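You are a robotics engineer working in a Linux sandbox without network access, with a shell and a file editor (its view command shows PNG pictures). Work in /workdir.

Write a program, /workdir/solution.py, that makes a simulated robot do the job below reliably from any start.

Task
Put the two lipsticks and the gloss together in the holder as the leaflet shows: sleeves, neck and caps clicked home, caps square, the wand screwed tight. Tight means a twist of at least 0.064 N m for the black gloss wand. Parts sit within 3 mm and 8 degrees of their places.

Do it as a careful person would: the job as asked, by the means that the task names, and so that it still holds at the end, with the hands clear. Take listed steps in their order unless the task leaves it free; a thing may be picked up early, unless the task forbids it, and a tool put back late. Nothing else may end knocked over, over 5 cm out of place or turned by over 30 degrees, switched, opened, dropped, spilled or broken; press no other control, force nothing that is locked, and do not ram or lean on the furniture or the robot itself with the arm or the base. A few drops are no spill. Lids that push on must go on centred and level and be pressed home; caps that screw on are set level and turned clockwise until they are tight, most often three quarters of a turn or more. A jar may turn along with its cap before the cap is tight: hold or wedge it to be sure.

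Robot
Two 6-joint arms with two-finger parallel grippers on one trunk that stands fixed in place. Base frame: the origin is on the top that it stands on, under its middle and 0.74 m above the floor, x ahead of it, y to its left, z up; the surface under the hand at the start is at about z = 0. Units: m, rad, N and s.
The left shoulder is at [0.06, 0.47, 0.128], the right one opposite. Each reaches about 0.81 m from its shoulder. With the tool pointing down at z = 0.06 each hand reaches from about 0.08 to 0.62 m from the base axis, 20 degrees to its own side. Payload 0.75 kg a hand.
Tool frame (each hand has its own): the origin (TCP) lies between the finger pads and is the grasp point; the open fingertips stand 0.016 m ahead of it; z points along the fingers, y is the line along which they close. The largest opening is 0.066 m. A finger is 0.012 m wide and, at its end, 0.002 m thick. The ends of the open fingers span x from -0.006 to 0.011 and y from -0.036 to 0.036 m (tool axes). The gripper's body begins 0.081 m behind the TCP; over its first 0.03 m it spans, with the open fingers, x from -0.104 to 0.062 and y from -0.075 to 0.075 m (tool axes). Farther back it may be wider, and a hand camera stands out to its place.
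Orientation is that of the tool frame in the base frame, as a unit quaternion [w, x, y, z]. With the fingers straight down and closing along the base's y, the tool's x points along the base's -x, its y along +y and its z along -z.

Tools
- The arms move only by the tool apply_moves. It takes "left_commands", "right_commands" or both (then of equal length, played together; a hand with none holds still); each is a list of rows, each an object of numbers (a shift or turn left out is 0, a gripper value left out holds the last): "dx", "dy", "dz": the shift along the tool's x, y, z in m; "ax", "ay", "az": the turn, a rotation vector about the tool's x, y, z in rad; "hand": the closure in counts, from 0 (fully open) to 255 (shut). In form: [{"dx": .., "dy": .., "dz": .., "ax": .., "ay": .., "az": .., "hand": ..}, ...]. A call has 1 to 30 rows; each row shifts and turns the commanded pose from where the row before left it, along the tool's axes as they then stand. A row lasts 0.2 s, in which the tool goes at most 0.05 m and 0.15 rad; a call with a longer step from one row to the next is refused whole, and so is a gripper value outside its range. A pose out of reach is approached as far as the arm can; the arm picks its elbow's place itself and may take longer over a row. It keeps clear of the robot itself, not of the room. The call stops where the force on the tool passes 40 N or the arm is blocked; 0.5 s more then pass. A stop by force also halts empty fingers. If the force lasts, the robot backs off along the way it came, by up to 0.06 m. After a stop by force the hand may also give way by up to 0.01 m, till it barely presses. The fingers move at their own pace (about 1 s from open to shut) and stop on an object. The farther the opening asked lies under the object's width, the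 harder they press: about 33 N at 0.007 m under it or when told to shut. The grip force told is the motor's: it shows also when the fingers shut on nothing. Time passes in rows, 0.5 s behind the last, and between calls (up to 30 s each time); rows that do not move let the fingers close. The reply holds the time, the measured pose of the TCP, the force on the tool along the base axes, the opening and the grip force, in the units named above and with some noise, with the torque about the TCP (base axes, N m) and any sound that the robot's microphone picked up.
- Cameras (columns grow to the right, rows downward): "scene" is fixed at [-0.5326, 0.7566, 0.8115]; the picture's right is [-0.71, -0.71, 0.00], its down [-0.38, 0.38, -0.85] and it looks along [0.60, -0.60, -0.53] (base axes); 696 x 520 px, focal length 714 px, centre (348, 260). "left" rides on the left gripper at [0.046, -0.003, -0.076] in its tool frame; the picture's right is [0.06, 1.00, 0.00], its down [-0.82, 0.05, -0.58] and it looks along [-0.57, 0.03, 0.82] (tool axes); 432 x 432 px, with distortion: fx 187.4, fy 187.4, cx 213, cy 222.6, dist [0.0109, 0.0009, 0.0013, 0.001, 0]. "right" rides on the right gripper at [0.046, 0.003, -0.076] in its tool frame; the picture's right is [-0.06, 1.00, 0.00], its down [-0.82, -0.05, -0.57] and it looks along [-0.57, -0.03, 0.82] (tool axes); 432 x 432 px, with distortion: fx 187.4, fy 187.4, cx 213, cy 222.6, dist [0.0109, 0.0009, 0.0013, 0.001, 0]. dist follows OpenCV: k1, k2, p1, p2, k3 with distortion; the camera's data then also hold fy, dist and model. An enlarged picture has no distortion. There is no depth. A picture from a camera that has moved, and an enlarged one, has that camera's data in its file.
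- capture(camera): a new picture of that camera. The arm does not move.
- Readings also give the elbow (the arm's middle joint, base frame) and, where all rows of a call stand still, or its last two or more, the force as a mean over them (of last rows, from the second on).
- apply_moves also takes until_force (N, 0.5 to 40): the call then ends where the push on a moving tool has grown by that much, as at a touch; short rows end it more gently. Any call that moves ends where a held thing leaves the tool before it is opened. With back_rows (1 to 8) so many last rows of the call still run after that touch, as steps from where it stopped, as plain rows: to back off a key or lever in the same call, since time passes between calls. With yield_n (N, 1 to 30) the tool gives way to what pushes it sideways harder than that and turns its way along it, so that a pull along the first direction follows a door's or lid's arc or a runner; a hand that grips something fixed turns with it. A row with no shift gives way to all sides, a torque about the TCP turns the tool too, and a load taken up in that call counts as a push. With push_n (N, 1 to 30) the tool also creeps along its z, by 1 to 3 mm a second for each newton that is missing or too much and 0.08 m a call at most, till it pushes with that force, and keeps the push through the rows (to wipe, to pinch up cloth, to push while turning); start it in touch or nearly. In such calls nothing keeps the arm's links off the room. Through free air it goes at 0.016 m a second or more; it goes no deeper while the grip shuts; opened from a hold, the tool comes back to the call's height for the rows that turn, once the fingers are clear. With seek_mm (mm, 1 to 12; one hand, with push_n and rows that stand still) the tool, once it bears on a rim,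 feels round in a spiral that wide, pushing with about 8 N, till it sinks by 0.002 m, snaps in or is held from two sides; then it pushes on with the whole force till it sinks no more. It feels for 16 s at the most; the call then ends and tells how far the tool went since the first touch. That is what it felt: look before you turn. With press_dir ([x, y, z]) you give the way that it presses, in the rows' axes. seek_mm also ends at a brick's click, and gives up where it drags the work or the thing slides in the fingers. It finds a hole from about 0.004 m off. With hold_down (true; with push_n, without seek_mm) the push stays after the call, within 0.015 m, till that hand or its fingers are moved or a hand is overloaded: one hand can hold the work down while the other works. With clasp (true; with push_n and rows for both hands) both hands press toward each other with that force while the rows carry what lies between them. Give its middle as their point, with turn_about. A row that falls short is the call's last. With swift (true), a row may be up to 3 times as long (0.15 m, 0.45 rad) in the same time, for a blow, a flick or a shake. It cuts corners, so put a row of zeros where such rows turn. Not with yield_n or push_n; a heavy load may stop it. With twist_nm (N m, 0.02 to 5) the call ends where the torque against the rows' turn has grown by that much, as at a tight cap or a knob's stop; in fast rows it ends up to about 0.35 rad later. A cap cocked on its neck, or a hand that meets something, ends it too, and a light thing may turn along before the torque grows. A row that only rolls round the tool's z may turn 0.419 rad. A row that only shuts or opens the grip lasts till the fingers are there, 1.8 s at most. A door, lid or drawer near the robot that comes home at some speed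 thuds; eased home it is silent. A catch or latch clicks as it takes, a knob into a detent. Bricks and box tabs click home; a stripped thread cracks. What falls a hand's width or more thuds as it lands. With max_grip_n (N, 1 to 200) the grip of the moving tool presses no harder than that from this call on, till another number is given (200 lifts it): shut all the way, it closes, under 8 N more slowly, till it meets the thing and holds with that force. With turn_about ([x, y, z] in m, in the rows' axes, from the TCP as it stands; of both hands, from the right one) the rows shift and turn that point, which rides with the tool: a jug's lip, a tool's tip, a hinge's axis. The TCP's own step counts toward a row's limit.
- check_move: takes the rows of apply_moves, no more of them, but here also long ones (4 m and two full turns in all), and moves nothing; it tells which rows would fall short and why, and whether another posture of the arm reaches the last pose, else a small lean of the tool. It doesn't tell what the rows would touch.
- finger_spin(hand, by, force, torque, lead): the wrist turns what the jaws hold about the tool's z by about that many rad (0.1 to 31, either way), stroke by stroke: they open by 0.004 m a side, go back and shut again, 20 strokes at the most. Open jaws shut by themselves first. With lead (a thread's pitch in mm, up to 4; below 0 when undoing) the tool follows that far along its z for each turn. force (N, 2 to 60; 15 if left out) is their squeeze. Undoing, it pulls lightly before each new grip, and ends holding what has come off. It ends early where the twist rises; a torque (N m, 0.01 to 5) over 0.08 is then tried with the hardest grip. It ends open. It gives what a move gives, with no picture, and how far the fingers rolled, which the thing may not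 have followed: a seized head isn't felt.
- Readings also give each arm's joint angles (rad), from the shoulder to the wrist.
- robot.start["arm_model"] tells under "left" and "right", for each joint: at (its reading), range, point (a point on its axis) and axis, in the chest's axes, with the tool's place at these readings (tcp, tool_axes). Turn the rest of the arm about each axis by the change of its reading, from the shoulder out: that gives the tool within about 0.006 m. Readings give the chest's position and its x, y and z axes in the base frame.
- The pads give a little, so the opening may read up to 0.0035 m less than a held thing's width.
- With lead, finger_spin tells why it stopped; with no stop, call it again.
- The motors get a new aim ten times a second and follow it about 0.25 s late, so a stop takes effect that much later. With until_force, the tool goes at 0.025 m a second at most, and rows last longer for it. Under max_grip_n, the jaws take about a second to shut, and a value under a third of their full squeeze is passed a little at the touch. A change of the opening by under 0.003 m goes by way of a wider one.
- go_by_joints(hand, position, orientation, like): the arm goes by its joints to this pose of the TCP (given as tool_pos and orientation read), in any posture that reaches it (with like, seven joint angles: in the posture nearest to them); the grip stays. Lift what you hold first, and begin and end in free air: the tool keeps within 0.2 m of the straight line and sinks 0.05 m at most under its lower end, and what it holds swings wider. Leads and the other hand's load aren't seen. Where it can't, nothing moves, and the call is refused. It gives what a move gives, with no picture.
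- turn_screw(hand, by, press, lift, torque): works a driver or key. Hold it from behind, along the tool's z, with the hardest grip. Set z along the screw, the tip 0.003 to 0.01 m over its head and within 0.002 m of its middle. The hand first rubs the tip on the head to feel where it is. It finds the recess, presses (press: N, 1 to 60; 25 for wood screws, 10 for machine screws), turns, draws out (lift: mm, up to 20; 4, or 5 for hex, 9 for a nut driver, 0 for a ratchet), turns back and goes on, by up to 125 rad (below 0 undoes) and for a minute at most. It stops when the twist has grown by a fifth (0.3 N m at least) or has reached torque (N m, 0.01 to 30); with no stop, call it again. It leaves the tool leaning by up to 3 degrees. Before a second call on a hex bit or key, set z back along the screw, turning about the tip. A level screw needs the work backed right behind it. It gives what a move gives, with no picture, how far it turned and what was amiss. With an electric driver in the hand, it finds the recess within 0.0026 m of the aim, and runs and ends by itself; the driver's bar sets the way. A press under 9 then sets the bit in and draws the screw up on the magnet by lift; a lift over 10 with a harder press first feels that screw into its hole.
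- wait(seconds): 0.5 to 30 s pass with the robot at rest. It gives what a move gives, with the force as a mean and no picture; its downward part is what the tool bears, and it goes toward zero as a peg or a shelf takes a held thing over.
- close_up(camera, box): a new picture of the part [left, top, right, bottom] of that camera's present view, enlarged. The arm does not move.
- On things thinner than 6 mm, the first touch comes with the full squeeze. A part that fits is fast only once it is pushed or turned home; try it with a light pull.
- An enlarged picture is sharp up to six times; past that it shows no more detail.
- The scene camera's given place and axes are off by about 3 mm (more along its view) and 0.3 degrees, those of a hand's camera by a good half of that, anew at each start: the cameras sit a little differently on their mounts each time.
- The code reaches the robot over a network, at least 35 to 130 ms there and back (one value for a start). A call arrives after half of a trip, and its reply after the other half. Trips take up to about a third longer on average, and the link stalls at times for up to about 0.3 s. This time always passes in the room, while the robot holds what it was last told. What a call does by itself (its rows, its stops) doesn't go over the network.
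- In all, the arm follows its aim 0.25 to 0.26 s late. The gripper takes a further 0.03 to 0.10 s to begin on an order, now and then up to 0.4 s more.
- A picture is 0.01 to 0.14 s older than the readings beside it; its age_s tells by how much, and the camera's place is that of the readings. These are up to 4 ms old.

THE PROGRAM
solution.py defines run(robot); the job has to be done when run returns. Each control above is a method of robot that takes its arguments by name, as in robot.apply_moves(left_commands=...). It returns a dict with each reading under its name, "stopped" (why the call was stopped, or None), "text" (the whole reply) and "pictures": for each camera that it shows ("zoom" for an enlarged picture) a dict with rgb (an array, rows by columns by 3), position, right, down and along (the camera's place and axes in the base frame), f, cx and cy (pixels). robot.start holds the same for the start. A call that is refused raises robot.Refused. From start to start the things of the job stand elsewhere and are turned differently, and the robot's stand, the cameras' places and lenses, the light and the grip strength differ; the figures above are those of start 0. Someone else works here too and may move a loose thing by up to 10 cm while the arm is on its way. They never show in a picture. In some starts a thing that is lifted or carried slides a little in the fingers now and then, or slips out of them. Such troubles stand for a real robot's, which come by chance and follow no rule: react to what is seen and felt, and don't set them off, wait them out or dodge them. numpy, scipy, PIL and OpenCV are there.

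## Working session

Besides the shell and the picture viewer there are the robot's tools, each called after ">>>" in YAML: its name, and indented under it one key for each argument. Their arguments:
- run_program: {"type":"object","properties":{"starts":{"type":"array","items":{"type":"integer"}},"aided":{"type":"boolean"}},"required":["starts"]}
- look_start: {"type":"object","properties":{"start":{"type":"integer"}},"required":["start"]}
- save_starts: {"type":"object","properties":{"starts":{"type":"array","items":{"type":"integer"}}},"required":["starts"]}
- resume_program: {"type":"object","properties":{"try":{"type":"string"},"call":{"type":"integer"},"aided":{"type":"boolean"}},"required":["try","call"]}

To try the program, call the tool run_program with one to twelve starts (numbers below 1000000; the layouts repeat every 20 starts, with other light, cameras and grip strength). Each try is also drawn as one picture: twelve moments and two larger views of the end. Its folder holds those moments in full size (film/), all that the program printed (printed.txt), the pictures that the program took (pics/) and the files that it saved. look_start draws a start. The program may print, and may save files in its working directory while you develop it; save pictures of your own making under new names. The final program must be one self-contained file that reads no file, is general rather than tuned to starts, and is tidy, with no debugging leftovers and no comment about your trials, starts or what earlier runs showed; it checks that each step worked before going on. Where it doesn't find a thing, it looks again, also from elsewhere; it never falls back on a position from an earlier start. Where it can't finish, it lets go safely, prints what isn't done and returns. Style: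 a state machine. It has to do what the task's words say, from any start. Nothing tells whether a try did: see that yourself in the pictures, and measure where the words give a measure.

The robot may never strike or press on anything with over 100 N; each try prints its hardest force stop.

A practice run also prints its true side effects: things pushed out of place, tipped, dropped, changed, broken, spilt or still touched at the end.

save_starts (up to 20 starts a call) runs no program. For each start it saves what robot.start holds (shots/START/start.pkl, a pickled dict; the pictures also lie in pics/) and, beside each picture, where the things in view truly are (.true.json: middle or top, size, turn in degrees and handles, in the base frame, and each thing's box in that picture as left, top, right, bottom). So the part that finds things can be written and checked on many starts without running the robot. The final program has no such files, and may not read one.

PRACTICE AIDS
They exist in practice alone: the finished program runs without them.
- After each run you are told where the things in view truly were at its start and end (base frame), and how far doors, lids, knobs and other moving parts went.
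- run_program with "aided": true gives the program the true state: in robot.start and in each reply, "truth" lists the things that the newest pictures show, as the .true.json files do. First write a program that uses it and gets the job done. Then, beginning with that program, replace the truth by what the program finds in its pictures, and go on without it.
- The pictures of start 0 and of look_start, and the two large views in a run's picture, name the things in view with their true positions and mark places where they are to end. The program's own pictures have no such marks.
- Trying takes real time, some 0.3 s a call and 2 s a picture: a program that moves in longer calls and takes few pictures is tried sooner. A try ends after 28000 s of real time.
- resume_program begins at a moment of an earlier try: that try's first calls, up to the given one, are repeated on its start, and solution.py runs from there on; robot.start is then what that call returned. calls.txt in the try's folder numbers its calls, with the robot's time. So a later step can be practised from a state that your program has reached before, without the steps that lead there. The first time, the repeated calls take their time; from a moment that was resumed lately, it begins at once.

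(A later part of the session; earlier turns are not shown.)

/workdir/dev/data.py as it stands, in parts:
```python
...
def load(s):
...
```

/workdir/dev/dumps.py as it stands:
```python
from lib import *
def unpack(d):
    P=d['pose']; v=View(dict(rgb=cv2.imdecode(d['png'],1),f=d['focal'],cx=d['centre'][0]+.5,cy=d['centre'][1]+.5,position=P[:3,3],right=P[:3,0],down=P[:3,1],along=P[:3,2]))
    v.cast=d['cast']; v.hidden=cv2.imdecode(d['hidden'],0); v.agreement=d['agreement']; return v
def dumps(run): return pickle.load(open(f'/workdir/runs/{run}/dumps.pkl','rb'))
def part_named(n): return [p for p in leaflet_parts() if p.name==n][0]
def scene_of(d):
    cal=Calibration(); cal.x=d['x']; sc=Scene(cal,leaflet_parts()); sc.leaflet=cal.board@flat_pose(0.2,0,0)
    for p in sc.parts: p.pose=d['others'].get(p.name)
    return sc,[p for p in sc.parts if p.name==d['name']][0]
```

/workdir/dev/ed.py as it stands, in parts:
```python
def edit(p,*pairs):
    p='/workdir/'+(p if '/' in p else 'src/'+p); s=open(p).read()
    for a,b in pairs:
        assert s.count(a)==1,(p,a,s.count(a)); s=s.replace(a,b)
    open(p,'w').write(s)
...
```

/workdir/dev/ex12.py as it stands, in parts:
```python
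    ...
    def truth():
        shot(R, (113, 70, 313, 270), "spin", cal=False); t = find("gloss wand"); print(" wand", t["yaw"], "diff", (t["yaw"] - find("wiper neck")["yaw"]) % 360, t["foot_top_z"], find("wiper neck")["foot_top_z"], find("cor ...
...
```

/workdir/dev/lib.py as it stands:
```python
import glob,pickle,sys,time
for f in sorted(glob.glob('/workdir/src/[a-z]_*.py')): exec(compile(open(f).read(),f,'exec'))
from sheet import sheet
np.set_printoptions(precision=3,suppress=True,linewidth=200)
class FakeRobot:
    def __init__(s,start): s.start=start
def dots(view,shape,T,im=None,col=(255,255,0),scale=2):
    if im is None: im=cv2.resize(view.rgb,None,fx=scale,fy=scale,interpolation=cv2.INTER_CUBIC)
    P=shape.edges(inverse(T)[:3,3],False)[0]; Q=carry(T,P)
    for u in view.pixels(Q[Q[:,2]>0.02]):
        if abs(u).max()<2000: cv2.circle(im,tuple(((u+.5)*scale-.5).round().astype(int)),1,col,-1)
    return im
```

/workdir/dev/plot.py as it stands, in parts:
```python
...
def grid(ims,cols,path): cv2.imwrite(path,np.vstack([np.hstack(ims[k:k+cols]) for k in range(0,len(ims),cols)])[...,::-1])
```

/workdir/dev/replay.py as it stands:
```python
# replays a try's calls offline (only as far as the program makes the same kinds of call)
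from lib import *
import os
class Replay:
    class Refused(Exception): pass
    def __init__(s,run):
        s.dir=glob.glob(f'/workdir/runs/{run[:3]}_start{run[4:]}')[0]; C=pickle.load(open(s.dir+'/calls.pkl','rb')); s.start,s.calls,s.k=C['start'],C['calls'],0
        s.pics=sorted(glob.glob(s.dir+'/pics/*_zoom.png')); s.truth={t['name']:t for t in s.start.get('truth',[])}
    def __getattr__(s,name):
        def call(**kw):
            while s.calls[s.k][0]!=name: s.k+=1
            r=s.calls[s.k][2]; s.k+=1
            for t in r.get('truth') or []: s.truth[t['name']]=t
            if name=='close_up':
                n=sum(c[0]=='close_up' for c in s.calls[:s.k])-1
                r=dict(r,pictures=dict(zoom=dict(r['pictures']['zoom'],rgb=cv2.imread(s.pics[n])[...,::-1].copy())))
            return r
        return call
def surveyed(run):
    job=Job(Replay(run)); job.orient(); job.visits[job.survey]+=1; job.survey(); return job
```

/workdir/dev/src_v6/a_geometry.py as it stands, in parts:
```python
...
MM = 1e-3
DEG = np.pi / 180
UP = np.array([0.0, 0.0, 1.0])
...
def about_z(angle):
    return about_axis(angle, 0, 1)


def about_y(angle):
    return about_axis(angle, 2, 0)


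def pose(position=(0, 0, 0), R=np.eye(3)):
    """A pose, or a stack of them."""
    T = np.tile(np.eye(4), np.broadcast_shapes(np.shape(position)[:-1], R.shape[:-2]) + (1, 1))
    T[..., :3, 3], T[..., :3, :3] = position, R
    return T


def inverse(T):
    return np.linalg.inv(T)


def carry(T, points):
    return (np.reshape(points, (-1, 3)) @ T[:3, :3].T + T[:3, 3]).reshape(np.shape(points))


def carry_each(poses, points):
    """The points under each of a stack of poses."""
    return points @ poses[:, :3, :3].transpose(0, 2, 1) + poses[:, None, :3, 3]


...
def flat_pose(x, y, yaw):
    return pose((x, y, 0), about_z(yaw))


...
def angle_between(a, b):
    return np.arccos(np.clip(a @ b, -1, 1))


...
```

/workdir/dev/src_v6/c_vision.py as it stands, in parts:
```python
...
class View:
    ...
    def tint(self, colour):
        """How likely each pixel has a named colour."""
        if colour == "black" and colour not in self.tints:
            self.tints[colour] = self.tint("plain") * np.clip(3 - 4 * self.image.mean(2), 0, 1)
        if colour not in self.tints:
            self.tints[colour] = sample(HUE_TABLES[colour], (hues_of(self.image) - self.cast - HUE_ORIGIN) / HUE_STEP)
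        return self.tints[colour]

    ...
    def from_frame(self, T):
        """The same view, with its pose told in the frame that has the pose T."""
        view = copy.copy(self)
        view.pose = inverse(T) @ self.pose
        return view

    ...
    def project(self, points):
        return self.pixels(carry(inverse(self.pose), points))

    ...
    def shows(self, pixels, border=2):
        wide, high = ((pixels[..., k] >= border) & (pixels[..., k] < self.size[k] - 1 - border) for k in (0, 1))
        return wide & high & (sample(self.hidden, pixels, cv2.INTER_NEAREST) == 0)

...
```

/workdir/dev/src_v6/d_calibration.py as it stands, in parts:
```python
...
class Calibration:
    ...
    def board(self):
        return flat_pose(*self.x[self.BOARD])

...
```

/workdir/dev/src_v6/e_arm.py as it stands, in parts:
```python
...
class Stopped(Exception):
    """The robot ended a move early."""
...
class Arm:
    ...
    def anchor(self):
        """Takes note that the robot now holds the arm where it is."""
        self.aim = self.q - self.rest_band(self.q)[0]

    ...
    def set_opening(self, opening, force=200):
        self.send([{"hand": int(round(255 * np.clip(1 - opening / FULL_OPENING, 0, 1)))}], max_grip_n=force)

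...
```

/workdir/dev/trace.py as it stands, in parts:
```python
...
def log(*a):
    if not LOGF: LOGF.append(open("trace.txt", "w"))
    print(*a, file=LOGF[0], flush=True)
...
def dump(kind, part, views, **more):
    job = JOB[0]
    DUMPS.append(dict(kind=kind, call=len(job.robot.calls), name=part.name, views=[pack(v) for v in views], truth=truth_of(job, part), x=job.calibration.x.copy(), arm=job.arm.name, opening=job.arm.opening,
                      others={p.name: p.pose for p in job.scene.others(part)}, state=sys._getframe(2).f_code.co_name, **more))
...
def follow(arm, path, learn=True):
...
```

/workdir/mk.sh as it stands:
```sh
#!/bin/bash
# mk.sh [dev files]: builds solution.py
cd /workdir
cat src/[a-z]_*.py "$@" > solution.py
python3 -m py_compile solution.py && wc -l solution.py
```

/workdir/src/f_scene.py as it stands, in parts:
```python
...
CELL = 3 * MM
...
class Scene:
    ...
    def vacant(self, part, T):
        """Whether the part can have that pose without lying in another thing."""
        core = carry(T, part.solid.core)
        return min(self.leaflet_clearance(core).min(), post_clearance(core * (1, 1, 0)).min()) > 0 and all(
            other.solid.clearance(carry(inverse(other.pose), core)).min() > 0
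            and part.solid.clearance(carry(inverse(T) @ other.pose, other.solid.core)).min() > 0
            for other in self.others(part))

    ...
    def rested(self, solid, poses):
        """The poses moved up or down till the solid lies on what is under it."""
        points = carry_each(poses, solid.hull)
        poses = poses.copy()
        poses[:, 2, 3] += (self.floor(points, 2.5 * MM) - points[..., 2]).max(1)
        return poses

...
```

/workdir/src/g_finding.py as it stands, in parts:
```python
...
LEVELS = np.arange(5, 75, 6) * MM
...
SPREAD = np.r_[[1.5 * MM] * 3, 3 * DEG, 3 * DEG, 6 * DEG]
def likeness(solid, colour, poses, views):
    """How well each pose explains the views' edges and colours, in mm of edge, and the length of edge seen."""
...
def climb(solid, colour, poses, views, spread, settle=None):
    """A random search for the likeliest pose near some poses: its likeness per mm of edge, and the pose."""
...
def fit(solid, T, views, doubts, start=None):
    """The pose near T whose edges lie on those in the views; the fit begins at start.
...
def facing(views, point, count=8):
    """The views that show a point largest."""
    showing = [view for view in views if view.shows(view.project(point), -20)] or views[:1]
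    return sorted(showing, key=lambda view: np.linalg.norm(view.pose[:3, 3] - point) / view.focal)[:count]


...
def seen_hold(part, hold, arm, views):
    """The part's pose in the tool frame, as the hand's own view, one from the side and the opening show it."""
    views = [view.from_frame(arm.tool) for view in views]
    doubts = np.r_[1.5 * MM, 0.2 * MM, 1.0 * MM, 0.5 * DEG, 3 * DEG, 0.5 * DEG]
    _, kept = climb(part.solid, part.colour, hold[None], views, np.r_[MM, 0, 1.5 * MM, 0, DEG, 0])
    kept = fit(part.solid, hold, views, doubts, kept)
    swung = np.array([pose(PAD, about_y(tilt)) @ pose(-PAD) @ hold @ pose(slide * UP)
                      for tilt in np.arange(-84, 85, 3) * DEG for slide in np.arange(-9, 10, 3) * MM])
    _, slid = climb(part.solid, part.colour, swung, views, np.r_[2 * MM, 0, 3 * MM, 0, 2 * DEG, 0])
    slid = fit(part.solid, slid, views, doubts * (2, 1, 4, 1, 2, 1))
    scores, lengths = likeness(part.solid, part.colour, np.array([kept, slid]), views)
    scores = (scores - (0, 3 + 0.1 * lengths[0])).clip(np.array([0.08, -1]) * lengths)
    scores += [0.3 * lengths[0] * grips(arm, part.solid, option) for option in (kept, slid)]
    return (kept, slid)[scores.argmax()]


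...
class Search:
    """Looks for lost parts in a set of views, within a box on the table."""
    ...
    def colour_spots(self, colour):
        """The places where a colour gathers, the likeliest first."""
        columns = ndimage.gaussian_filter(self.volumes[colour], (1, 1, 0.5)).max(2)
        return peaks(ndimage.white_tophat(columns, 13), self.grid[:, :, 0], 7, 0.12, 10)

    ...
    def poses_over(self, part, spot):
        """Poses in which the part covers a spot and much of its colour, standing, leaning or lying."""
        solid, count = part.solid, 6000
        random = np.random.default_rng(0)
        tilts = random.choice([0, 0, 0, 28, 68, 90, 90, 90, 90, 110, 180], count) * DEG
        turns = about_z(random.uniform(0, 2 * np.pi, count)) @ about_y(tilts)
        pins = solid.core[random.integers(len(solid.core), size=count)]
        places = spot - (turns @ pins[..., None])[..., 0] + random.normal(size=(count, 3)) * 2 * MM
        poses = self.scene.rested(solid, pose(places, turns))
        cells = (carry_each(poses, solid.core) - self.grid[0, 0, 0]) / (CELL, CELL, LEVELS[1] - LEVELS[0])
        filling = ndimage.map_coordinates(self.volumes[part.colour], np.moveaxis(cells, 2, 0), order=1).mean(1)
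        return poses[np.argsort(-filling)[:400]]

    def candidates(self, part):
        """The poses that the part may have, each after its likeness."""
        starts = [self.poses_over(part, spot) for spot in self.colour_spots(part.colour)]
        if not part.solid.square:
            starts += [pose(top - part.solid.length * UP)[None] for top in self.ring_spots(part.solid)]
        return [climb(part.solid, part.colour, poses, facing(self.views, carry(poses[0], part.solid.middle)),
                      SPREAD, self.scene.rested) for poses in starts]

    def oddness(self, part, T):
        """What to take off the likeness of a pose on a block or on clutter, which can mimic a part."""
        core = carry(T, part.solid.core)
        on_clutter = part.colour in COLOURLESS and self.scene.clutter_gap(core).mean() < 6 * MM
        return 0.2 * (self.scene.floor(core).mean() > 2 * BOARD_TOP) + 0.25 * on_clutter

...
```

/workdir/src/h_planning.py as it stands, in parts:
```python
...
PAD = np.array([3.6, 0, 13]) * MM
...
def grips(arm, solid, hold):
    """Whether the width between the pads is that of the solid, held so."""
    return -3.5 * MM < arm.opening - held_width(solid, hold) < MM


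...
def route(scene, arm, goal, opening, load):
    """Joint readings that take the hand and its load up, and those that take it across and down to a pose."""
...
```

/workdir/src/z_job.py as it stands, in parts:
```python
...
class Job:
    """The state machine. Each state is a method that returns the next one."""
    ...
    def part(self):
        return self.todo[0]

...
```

View /tmp/a.png

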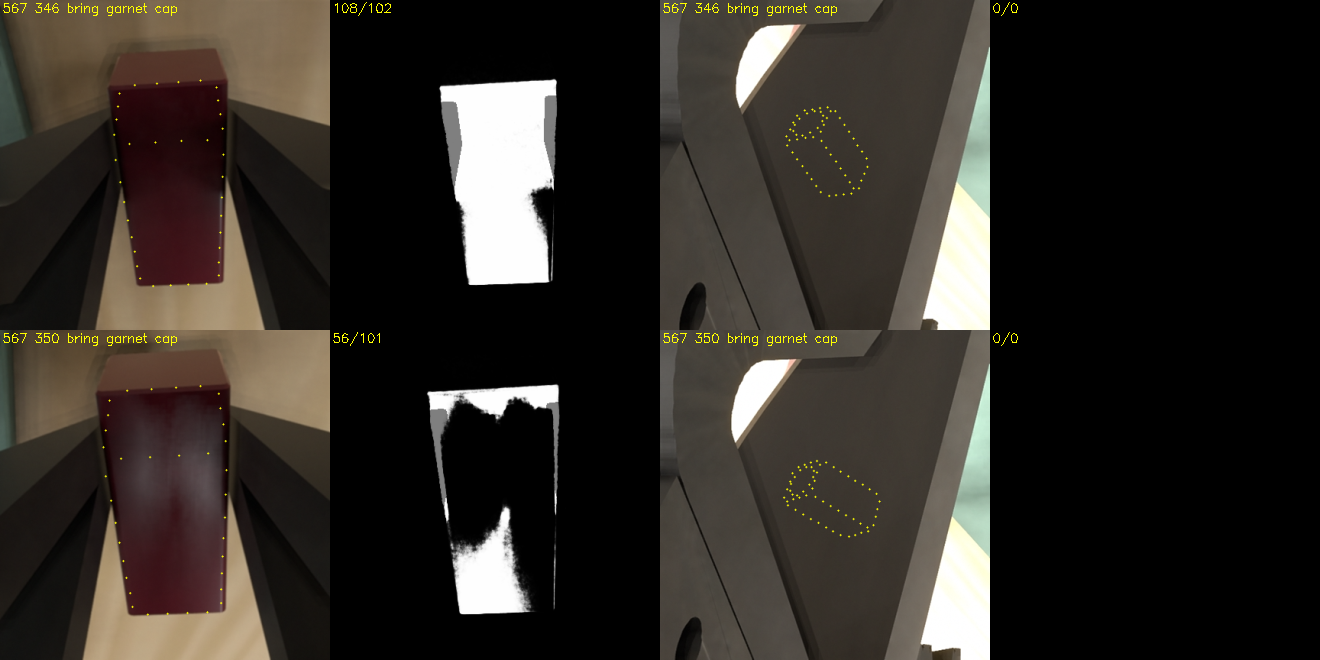

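```bash
cd /workdir/dev; cat > t52.py <<'E'
from dumps import *
import multiprocessing as mp
def both(part, hold, arm, views):
    views = [view.from_frame(arm.tool) for view in views]
    doubts = np.r_[1.5 * MM, 0.2 * MM, 1.0 * MM, 0.5 * DEG, 3 * DEG, 0.5 * DEG]
    _, kept = climb(part.solid, part.colour, hold[None], views, np.r_[MM, 0, 1.5 * MM, 0, DEG, 0])
    kept = fit(part.solid, hold, views, doubts, kept)
    swung = np.array([pose(PAD, about_y(tilt)) @ pose(-PAD) @ hold @ pose(slide * UP)
                      for tilt in np.arange(-84, 85, 3) * DEG for slide in np.arange(-9, 10, 3) * MM])
    _, slid = climb(part.solid, part.colour, swung, views, np.r_[2 * MM, 0, 3 * MM, 0, 2 * DEG, 0])
    slid = fit(part.solid, slid, views, doubts * (2, 1, 4, 1, 2, 1))
    sc=[likeness(part.solid, part.colour, np.array([kept, slid]), [v]) for v in views]
    return kept,slid,np.array(sc),[grips(arm, part.solid, option) for option in (kept, slid)]
def work(r):
    rows=[]
    for d in dumps(r.split('/')[-1]):
        if d['kind']!='hold' or not d['truth'] or not d['truth']['fresh']: continue
        views=[unpack(v) for v in d['views']]; sc,part=scene_of(d)
        class A: tool=d['tool']; opening=d['opening']
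        k,s,S,g=both(part,d['hold'],A,views); E=[]
        for H in (d['hold'],k,s):
            T=d['tool']@H; E.append([np.linalg.norm(carry(T,part.solid.length/2*UP)-d['truth']['centre'])/MM,np.arccos(np.clip(T[2,2],-1,1))/DEG-d['truth']['tilt']])
        rows.append((r.split('/')[-1],d['call'],d['name'],np.array(E),S,g))
    return rows
if __name__=='__main__':
    cv2.setNumThreads(1)
    rs=[r for p in sys.argv[1:] for r in sorted(glob.glob(f'../runs/{p}*')) if glob.glob(r+'/dumps.pkl')]
    with mp.Pool(2) as P: rows=sum(P.map(work,rs,1),[])
    pickle.dump(rows,open('/tmp/t52.pkl','wb')); print(len(rs),len(rows))
E
time python3 t52.py 04 05
cat > t53.py <<'E'
import pickle,numpy as np
np.set_printoptions(precision=1,suppress=True,linewidth=200)
rows=pickle.load(open('/tmp/t52.pkl','rb'))
print('blind',sum(S[1,1,0]<15 for *_,S,g in rows))
for r,c,n,E,S,g in rows:
    sc,L=S.sum(0); adv=(sc[1]-3-0.1*L[0]-max(sc[0],0.08*L[0])+0.3*L[0]*(int(g[1])-int(g[0])))
    bad=lambda e:e[0]>3 or abs(e[1])>5
    if (adv>-3 and bad(E[2])) or bad(E[1]) or adv>0: print(r[:3],r[-3:],c,n,'E',*E,'own',*S[0],'side',*S[1],np.array(g)*1,'adv %.0f'%adv)
E
python3 t53.py
```

```text
53 699
blind 22
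042 403 65 garnet case E [ 2.4 -7.8] [ 1.2 -5.4] [ 0.6 -1. ] own [44.6 81.1] [170.3 170.9] side [36.8 55.1] [75.4 75.3] [1 1] adv 27
042 414 336 petal cap E [ 4.6 -1.8] [2.8 0.2] [4.3 4.9] own [37.3 90.8] [ 93.6 118.3] side [0. 0.] [0. 0.] [1 1] adv 41
043 421 131 gloss tube E [4.5 0.5] [4.6 0.4] [1.3 8.7] own [ 76.5 107.5] [118.4 119.3] side [-0.5 36.2] [44.1 43.7] [1 1] adv 48
043 421 137 gloss tube E [ 1.  -6.2] [ 1.3 -6.5] [ 1.  -0.9] own [120.6 109.2] [119.2 118.3] side [ 94.8 122.1] [133.7 118. ] [1 1] adv -12
043 421 215 silver sleeve E [ 2.2 -0.5] [ 0.8 -0.1] [ 1.1 -0.1] own [70.8 69.4] [105.4 105.1] side [ 9.5 52.8] [104.3 108.8] [1 1] adv 18
043 426 63 garnet case E [3.  0.2] [3.  0.2] [0.8 4.5] own [56.3 85.5] [169.5 178.1] side [-7.2 43. ] [77.6 78.6] [1 1] adv 52
043 426 198 garnet bullet E [ 2.4 -0.6] [2.4 0.1] [ 1.  -0.1] own [38.7 37.4] [34.6 35.4] side [14.5 47.6] [53.8 43.6] [1 1] adv 20
043 426 397 wiper neck E [ 6.5 -2.6] [11.2 -2.5] [18.6  0.4] own [ 6.2 28.9] [133.1 180.7] side [-1.3 -0.3] [32.6  8.4] [0 0] adv -4
043 426 411 wiper neck E [ 4.5 -2.7] [ 3.9 -2.3] [ 4.3 62.2] own [ 7.5 16.3] [129.5 143.3] side [-40.5   1.5] [138.3  96.6] [0 0] adv -33
043 426 448 wiper neck E [ 5.  -3.7] [ 1.8 -4.8] [  1.6 -18.8] own [50.6 62.7] [114.5 194. ] side [-5.4 -0.7] [42.5 27.9] [1 1] adv -2
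043 426 453 wiper neck E [  2.3 -19.3] [  3.2 -18.5] [  5.5 -19.6] own [64.3 68.2] [181.8 196. ] side [0.7 0.7] [16.6 16.7] [1 1] adv -19
043 426 473 wiper neck E [  3.5 -43.2] [  2.4 -42.9] [ 2.  -0.7] own [29.7 57.8] [189.7 173.6] side [ 0.8 -8.8] [36. 93.] [1 1] adv -7
043 427 229 garnet bullet E [ 2.1 -0.6] [ 1.5 -0.7] [ 1.3 -0. ] own [37.3 42.1] [38.1 37.9] side [30.1 49. ] [47.4 47.4] [1 1] adv 12
043 427 290 garnet cap E [ 3.2 -0. ] [ 2.3 -0.6] [ 10.  -12.3] own [ 56.2 104.2] [108.7 102. ] side [0. 0.] [0. 0.] [1 1] adv 34
043 427 294 garnet cap E [ 10.1 -12.1] [ 10.8 -10.7] [1.7 3.1] own [45.  68.5] [103.3 109.3] side [0. 0.] [0. 0.] [1 1] adv 10
043 432 170 gold sleeve E [3.5 0.3] [2.7 1.4] [0.8 0.9] own [41.2 54.2] [121.8 121.6] side [83.1 99.3] [85.  89.5] [1 1] adv 6
044 426 407 wiper neck E [ 5.4 -2.5] [ 4.5 -2.4] [3.  1.2] own [79.4 84.8] [166.4 173.8] side [-20.1  -2. ] [93.2 98.2] [1 1] adv -5
044 440 207 garnet bullet E [ 2.4 -0.3] [2.3 0.9] [2.1 2.7] own [55.9 48.7] [53.7 53. ] side [-6.8 18.7] [32.6 20.2] [1 1] adv 7
044 449 63 garnet case E [ 4.  -0.8] [ 2.7 -0.7] [ 0.9 -0.7] own [ 77.  100.5] [178.8 178.9] side [21.6 58.5] [72.4 77.6] [1 1] adv 32
045 451 141 gold sleeve E [6.3 0.4] [4.4 1.9] [1.5 0.7] own [67.4 77.7] [137.2 138. ] side [ 51.9 108.7] [88.7 93.1] [1 1] adv 41
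045 451 168 silver sleeve E [ 5.8 -1.7] [ 4.5 -0.8] [ 0.4 -0.9] own [43.8 63.7] [105.5 117.7] side [35.  57.2] [77.  98.5] [1 1] adv 21
045 451 295 petal cap E [ 3.5 -1. ] [ 1.3 -0.7] [ 0.4 -0.5] own [106.4 111.1] [94.4 95. ] side [ 93.1 119.8] [129.6 137.5] [1 1] adv 6
045 453 261 petal bullet E [ 4.6 -0.7] [ 3.1 -0.4] [ 1.4 -0.5] own [29.3 40.7] [37.5 37.7] side [43.3 57.1] [53.7 58.8] [1 1] adv 13
045 455 281 garnet bullet E [ 2.1 -0.8] [ 2.  -0.6] [5.2 0.1] own [14.8 26.9] [28.2 30.3] side [ 9.7 15.4] [11.8 20. ] [1 1] adv 11
045 455 285 garnet bullet E [ 3.2 -0.3] [ 3.7 -0.2] [ 1.6 -0.3] own [17.1 11.6] [30.6 29.4] side [33.1 56.7] [60.1 58.6] [1 1] adv 6
045 455 429 wiper neck E [3.4 0.4] [3.1 1.1] [2. 1.] own [76.4 83. ] [176.9 177. ] side [0. 0.] [0. 0.] [1 1] adv -14
045 455 454 wiper neck E [  2.5 -20.3] [  1.6 -19.2] [0.6 0.8] own [32.7 48.9] [158.5 172.6] side [ 7.4 92.8] [181.3 179. ] [1 1] adv 65
045 455 481 wiper neck E [  2.9 -21.9] [  0.7 -20.7] [0.5 0.5] own [33.2 49. ] [146.3 171.9] side [ 0.6 88.5] [184.1 183.2] [1 1] adv 68
045 457 355 wiper neck E [  5.2 -11.7] [ 2.4 -9.3] [ 0.9 -0.2] own [47.5 79.1] [157.1 155.9] side [23.2 45.6] [135.3 154.2] [1 1] adv 22
045 463 274 petal bullet E [  2.3 -15.7] [  1.6 -15.7] [ 1.7 -0. ] own [29.8 28.9] [57.2 45.9] side [ 8.1 42. ] [57.5 57.8] [1 1] adv 19
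045 463 279 petal bullet E [ 2.4 -0.5] [1.9 0.6] [ 2.3 18. ] own [45.  65.1] [45.7 57.3] side [39.2 40.1] [54.5 50.8] [1 1] adv 8
045 463 284 petal bullet E [  3.2 -16.7] [  3.5 -16.8] [ 1.4 -0.3] own [30.2 23.8] [62.4 40.9] side [11.2 42.2] [72.7 60.4] [1 1] adv 8
045 463 289 petal bullet E [ 1.3 -2.9] [ 0.8 -1.5] [ 2.2 12.1] own [46.3 64.3] [46.1 57.3] side [42.6 45.2] [54.5 51.8] [1 1] adv 8
045 463 293 petal bullet E [  2.7 -17.8] [  2.8 -17.6] [ 4.  -9.5] own [49.8 41.9] [57.3 46.7] side [19.3 39.3] [28.2 38.6] [1 1] adv 1
045 463 298 petal bullet E [ 5.4 -8.9] [ 4.6 -8.7] [ 1.1 -0. ] own [33.1 22.4] [56.7 45.7] side [ 4.4 42.2] [67.6 55.9] [1 1] adv 12
045 463 327 petal bullet E [3.  0.1] [2.3 1. ] [1.3 1.5] own [23.8 24.2] [37.  37.1] side [39.9 58.3] [53.6 58.7] [1 1] adv 7
049 466 312 petal cap E [4.6 0.5] [3.3 0.6] [1.6 0.4] own [56.  54.2] [82.8 83.3] side [ 91.2 106.9] [128.5 134.4] [1 1] adv -10
049 466 360 wiper neck E [ 4.4 -3.1] [ 3.3 -1.9] [ 3.7 -1.1] own [67.  71.7] [154.4 157.5] side [2.8 4. ] [16.3 14.3] [1 1] adv -14
049 475 99 garnet case E [ 2.1 -0.7] [ 1.7 -0.8] [ 2. 87.] own [49.2 36. ] [50.9 49.9] side [22.2 63.8] [ 73.3 142.1] [1 1] adv 13
049 475 103 garnet case E [ 1.2 88.2] [ 0.6 88.9] [0.8 1. ] own [34.8 48.7] [49.9 50.9] side [27.1 73.5] [141.1 114.5] [1 1] adv 38
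049 483 128 gloss tube E [ 2.6 -2.9] [2.2 0.4] [ 5.7 -0.1] own [ 86.3 129.8] [164.1 164.8] side [0. 0.] [0. 0.] [1 1] adv 24
049 483 132 gloss tube E [4.2 0.2] [4.2 0.2] [4.5 0.1] own [125.6 126.6] [164.8 164.8] side [-0.1 -0.4] [4.6 4.6] [1 1] adv -19
049 483 153 gloss tube E [ 4.  -0.8] [2.1 0.4] [ 0.9 -0.5] own [ 70.8 104.9] [161.  163.6] side [106.8 149.1] [151.  156.4] [1 1] adv 42
049 483 275 petal bullet E [ 4.5 -1.7] [ 3.9 -1.7] [2.  4.2] own [ 4.1 22.3] [20.7 33. ] side [27.5 42. ] [59. 57.] [1 1] adv 22
049 483 279 petal bullet E [ 4.  -4.5] [ 3.4 -4.3] [ 9.2 13.5] own [ 8.7 19.1] [32.3 23.4] side [0. 0.] [0. 0.] [1 1] adv 4
049 483 283 petal bullet E [  9.2 -13.6] [  8.  -13.6] [ 14.5 -13.5] own [14.5 15.6] [17.9 17.9] side [0. 0.] [0. 0.] [1 1] adv -4
049 483 287 petal bullet E [ 14.5 -13.7] [ 14.6 -13.3] [  6.5 -10.5] own [14.  16.9] [17.9 18. ] side [0. 0.] [0. 0.] [1 1] adv -2
049 483 291 petal bullet E [  7.1 -10.5] [  7.1 -10.6] [  7.9 -10.2] own [16.5 16.4] [18. 18.] side [0. 0.] [0. 0.] [1 1] adv -5
050 515 227 silver sleeve E [3.5 0.2] [3.5 2.3] [3.8 5.3] own [66.7 63.7] [134.6 137.6] side [35.9 42.6] [68.9 68.2] [1 1] adv -20
050 515 262 garnet bullet E [ 3.8 -0.7] [ 1.6 -0.2] [0.8 2.3] own [63.2 66.1] [59.6 59.3] side [48.2 62.2] [46.5 48.6] [1 1] adv 3
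051 540 65 garnet case E [ 2.9 -1.6] [2.1 0.6] [0.7 0.5] own [ 76.6 103.9] [178.5 178.6] side [24.6 45.4] [81.7 83.2] [1 1] adv 19
051 544 413 gloss wand E [2.8 0.3] [1.4 0.7] [1.  0.5] own [34.8 44.7] [96.6 97.1] side [51.9 81.8] [180.3 180.2] [1 1] adv 9
051 545 142 gold sleeve E [ 4.  -0.7] [3.7 0.2] [ 0.6 -0.6] own [55.2 71.4] [121.5 136.6] side [ 56.8 107.7] [89.6 94. ] [1 1] adv 43
051 545 270 garnet cap E [ 5.2 -3.2] [ 4.2 -2.4] [ 0.6 -0.2] own [-12.6  59.6] [99.4 98.8] side [  2.9 100.3] [130.  134.7] [1 1] adv 116
052 567 346 garnet cap E [1.4 0.4] [1.2 0.3] [  9.2 -11.8] own [ 89.2 108.4] [ 97.7 101.8] side [0. 0.] [0. 0.] [1 1] adv 6
052 567 350 garnet cap E [  9.1 -11.8] [  9.1 -12.4] [1.7 2.3] own [56.2 65.1] [101.  103.3] side [0. 0.] [0. 0.] [1 1] adv -4
052 572 217 silver sleeve E [ 3.  -0.9] [1.9 2.6] [2.8 0.2] own [16.9 49.2] [151.3 152.3] side [0. 0.] [0. 0.] [1 1] adv 14
052 574 328 petal cap E [1.9 3.8] [1.5 3.8] [ 1.2 -3.4] own [ 84.2 110.8] [131.1  94. ] side [0. 0.] [0. 0.] [1 1] adv 10
real	1m0.564s
user	1m51.472s
sys	0m3.196s
```

```bash
cd /workdir/dev; python3 - <<'E'
from ed import *
edit('g_finding.py',
('''    scores = (scores - (0, 3 + 0.1 * lengths[0])).clip(np.array([0.08, -1]) * lengths)
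''','''    one_eyed = views[1].shows(views[1].project(carry(hold, part.solid.hull))).mean() < 0.1
    reserve = 3 + lengths[0] * (0.1 + 0.4 * one_eyed + 0.15 * angle_between(slid[:3, 2], hold[:3, 2]) ** 2)
    scores = (scores - (0, reserve)).clip(np.array([0.08, -1]) * lengths)
'''))
E
cat > t54.py <<'E'
from replay import *
import lib
np.set_printoptions(precision=2)
name=sys.argv[2]; KEEP={}
loc=Search.locate
def locate(s,parts): KEEP['s']=s; return loc(s,parts)
Search.locate=locate
job=surveyed(sys.argv[1]); s=KEEP['s']; part=[p for p in job.scene.parts if p.name==name][0]
t=[t for n,t in job.robot.truth.items() if all(w in n for w in name.split())][0]; b=job.robot.truth['green work board']
c=carry(job.calibration.board@inverse(flat_pose(*b['centre'][:2],(b['yaw']+90)*DEG)),t['centre']); print('truth',c/MM,t['tilt'],t['yaw'],part.pose is not None and part.middle/MM)
print(s.colour_spots(part.colour)/MM)
for sc,T in s.candidates(part): print('%.2f'%sc,carry(T,part.solid.middle)/MM,T[:3,2],s.oddness(part,T),job.scene.vacant(part,T))
ims=[]
for v in facing(s.views,c):
    u=v.project(c); M=np.array([[3,0,150-3*u[0]],[0,3,150-3*u[1]]])
    ims.append(np.vstack([cv2.warpAffine(v.rgb,M,(300,300),flags=cv2.INTER_CUBIC),cv2.warpAffine(np.dstack([255*v.tint(part.colour)]*2+[255*v.hidden]).astype(np.uint8),M,(300,300))]))
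cv2.imwrite('/tmp/a.png',np.hstack(ims[:6])[...,::-1])
E
python3 t54.py 052/579 "garnet cap"
```

```text
truth [495.27 -39.88  21.  ] 66 90.0 False
[[132.4  -16.18   5.  ]
 [438.4  -79.18   5.  ]
 [459.4   -7.18   5.  ]
 [120.4  -52.18   5.  ]
 [483.4  -34.18   5.  ]
 [471.4  -34.18   5.  ]
 [423.4  -37.18   5.  ]
 [117.4   19.82   5.  ]
 [162.4   13.82   5.  ]
 [162.4  -46.18   5.  ]]
0.25 [132.85 -17.09  26.19] [-0.03  0.03  1.  ] 0.0 False
-0.01 [435.71 -87.56  36.02] [-0.28 -0.3   0.91] 0.0 False
0.02 [472.34 -14.17  36.49] [-0.37  0.04  0.93] 0.0 True
0.17 [129.09 -31.88  12.33] [-0.3  -0.95 -0.03] 0.0 False
0.03 [476.   -30.57  29.33] [-0.4   0.24  0.88] 0.0 True
0.04 [476.56 -28.52  29.21] [-0.41  0.22  0.89] 0.0 True
-0.18 [433.92 -58.57  27.72] [-0.38  0.85  0.36] 0.0 False
0.02 [129.03   4.27  18.67] [-0.2   0.93 -0.3 ] 0.0 False
0.13 [139.58  -3.91  12.87] [0.38 0.92 0.07] 0.0 False
0.08 [147.39 -22.77  13.54] [-0.94  0.33 -0.08] 0.0 False
```

View /tmp/a.png

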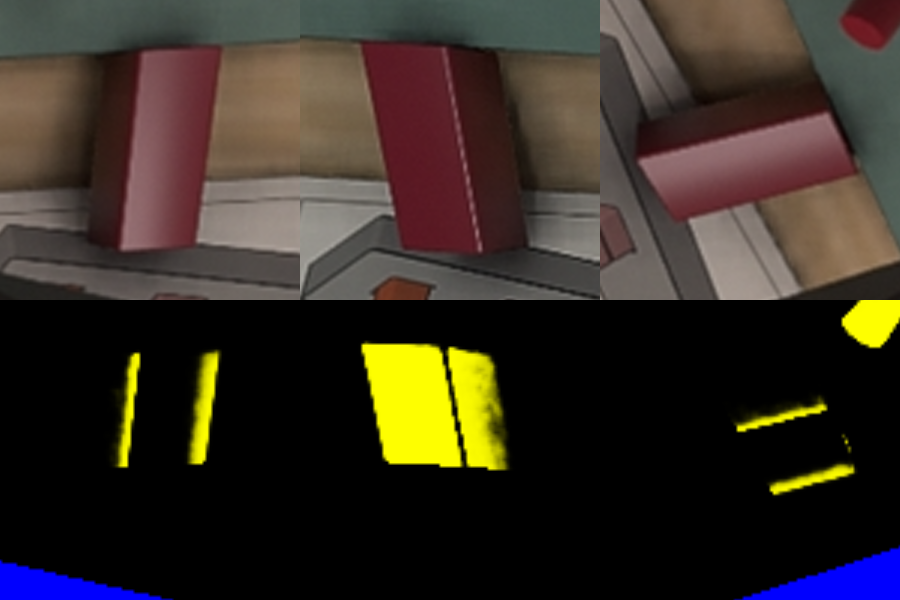

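```bash
cd /workdir/dev; cat >> t54.py <<'E'
def poses_over(self, part, spot, keep):
        solid, count = part.solid, 6000
        random = np.random.default_rng(0)
        tilts = random.choice([0, 0, 0, 28, 68, 90, 90, 90, 90, 110, 180], count) * DEG
        turns = about_z(random.uniform(0, 2 * np.pi, count)) @ about_y(tilts)
        pins = solid.core[random.integers(len(solid.core), size=count)]
        places = spot - (turns @ pins[..., None])[..., 0] + random.normal(size=(count, 3)) * 2 * MM
        poses = self.scene.rested(solid, pose(places, turns))
        cells = (carry_each(poses, solid.core) - self.grid[0, 0, 0]) / (CELL, CELL, LEVELS[1] - LEVELS[0])
        filling = ndimage.map_coordinates(self.volumes[part.colour], np.moveaxis(cells, 2, 0), order=1).mean(1)
        return poses[np.argsort(-filling)[:keep]]
for keep in (400,2000,6000):
    t0=time.process_time(); out=[]
    for spot in s.colour_spots(part.colour):
        P=poses_over(s,part,spot,keep); sc,T=climb(part.solid,part.colour,P,facing(s.views,carry(P[0],part.solid.middle)),SPREAD,job.scene.rested)
        out.append('%.2f@%.0f'%(sc,np.linalg.norm(carry(T,part.solid.middle)-c)/MM))
    print(keep,out,time.process_time()-t0)
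R=about_y(66*DEG); T=pose(c-R@part.solid.middle,R)
print('true',climb(part.solid,part.colour,T[None],facing(s.views,c),SPREAD)[0],climb(part.solid,part.colour,T[None],facing(s.views,c),SPREAD,job.scene.rested)[0], job.scene.rested(part.solid,T[None])[0][2,3]-T[2,3], job.scene.vacant(part,T))
E
python3 t54.py 052/579 "garnet cap" | tail -4
```

```text
400 ['0.25@363', '-0.01@78', '0.02@38', '0.17@366', '0.03@23', '0.04@23', '-0.18@64', '0.02@369', '0.13@358', '0.08@348'] 1.5087161249999994
2000 ['0.24@363', '-0.01@78', '0.02@38', '0.17@366', '0.16@6', '0.36@3', '-0.18@64', '0.02@369', '0.13@358', '0.08@348'] 2.496321807000001
6000 ['0.18@348', '-0.01@78', '0.07@38', '0.17@366', '0.35@2', '0.36@3', '-0.23@71', '0.02@369', '0.13@358', '0.08@348'] 6.666984687999999
true 0.36683434569939344 0.3677571800465976 -0.000579215567498485 True
```

```bash
cd /workdir/dev; sed -i 's/return poses\[np.argsort(-filling)\[:400\]\]/return poses[np.argsort(-filling)[:count \/\/ 3]]/' ../src/g_finding.py; cat > t55.py <<'E'
from replay import *
import multiprocessing as mp
np.set_printoptions(precision=1)
def work(run):
    t0=time.process_time(); job=surveyed(run); out=[]; b=job.robot.truth['green work board']; M=job.calibration.board@inverse(flat_pose(*b['centre'][:2],(b['yaw']+90)*DEG))
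    for p in job.scene.parts:
        t=[t for n,t in job.robot.truth.items() if all(w in n for w in p.name.split())][0]; c=carry(M,t['centre'])
        if p.pose is None: out.append(f'{p.name} NONE'); continue
        e=np.linalg.norm(carry(p.pose,p.solid.length/2*UP)-c)/MM; tl=np.arccos(np.clip(p.pose[2,2],-1,1))/DEG
        if e>3.5 or abs(tl-t['tilt'])>8: out.append(f"{p.name} e{e:.0f} t{tl:.0f}/{t['tilt']}{' rival'*(p.rival is not None)}")
    return run,out,round(time.process_time()-t0)
if __name__=='__main__':
    cv2.setNumThreads(1)
    runs=[r[8:11]+'/'+r.split('start')[1] for p in sys.argv[1:] for r in sorted(glob.glob(f'../runs/{p}*')) if glob.glob(r+'/pics/*_zoom.png')]
    with mp.Pool(2) as P:
        for r in P.imap(work,runs): print(*r,flush=True)
E
time python3 t55.py 049 050 051 052
```

```text
049/466 [] 66
049/475 [] 58
049/476 [] 62
049/477 [] 61
049/483 [] 57
049/495 [] 57
050/503 [] 65
050/506 [] 70
050/515 [] 60
050/516 [] 59
050/535 [] 58
050/536 [] 58
051/540 [] 55
051/541 [] 57
051/544 [] 59
051/545 [] 59
051/555 [] 58
051/556 [] 56
Still running in the background as job /tmp/bash_jobs.1000/172e68e5a798 (pid 12183).
```

```bash
cd /workdir; tail -6 /tmp/bash_jobs.1000/172e68e5a798/stdout; cat > dev/exp_drop.py <<'E'


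# ---- dev: emulated slip-outs
_travel = Job.travel
DROPPED = set()
def travel(job, goal, opening=None):
    if job.hold is not None and sys._getframe(1).f_code.co_name == "bring" and job.part.name not in DROPPED:
        DROPPED.add(job.part.name)
        rnd = np.random.default_rng(int(abs(job.robot.start["left_tool_pos"][0]) * 1e5 + 1e4 * abs(job.robot.start["left_ft_force"][0])) + len(job.todo))
        if rnd.random() < 0.3:
            arm = job.arm
            rise, onward = route(job.scene, arm, goal, arm.opening, carry(job.hold, job.part.solid.hull))
            path = [*rise, *onward]
            arm.follow(path[:max(1, int(len(path) * rnd.uniform(0.05, 0.9)))], learn=False)
            log("     DROP False", job.part.name, carry(arm.tool @ job.hold, job.part.solid.middle) / MM)
            arm.set_opening(arm.opening + 12 * MM); arm.set_opening(0); arm.anchor()
            raise Stopped("emulated slip")
    return _travel(job, goal, opening)
Job.travel = travel
CALL_LIMIT, TIME_LIMIT = 1400, 2400
E
./mk.sh dev/trace.py dev/exp_drop.py
```

```text
052/562 [] 60
052/567 [] 58
052/572 [] 64
052/574 [] 58
052/578 ['wiper neck e1 t180/0 rival'] 59
052/579 [] 55
2333 solution.py
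```

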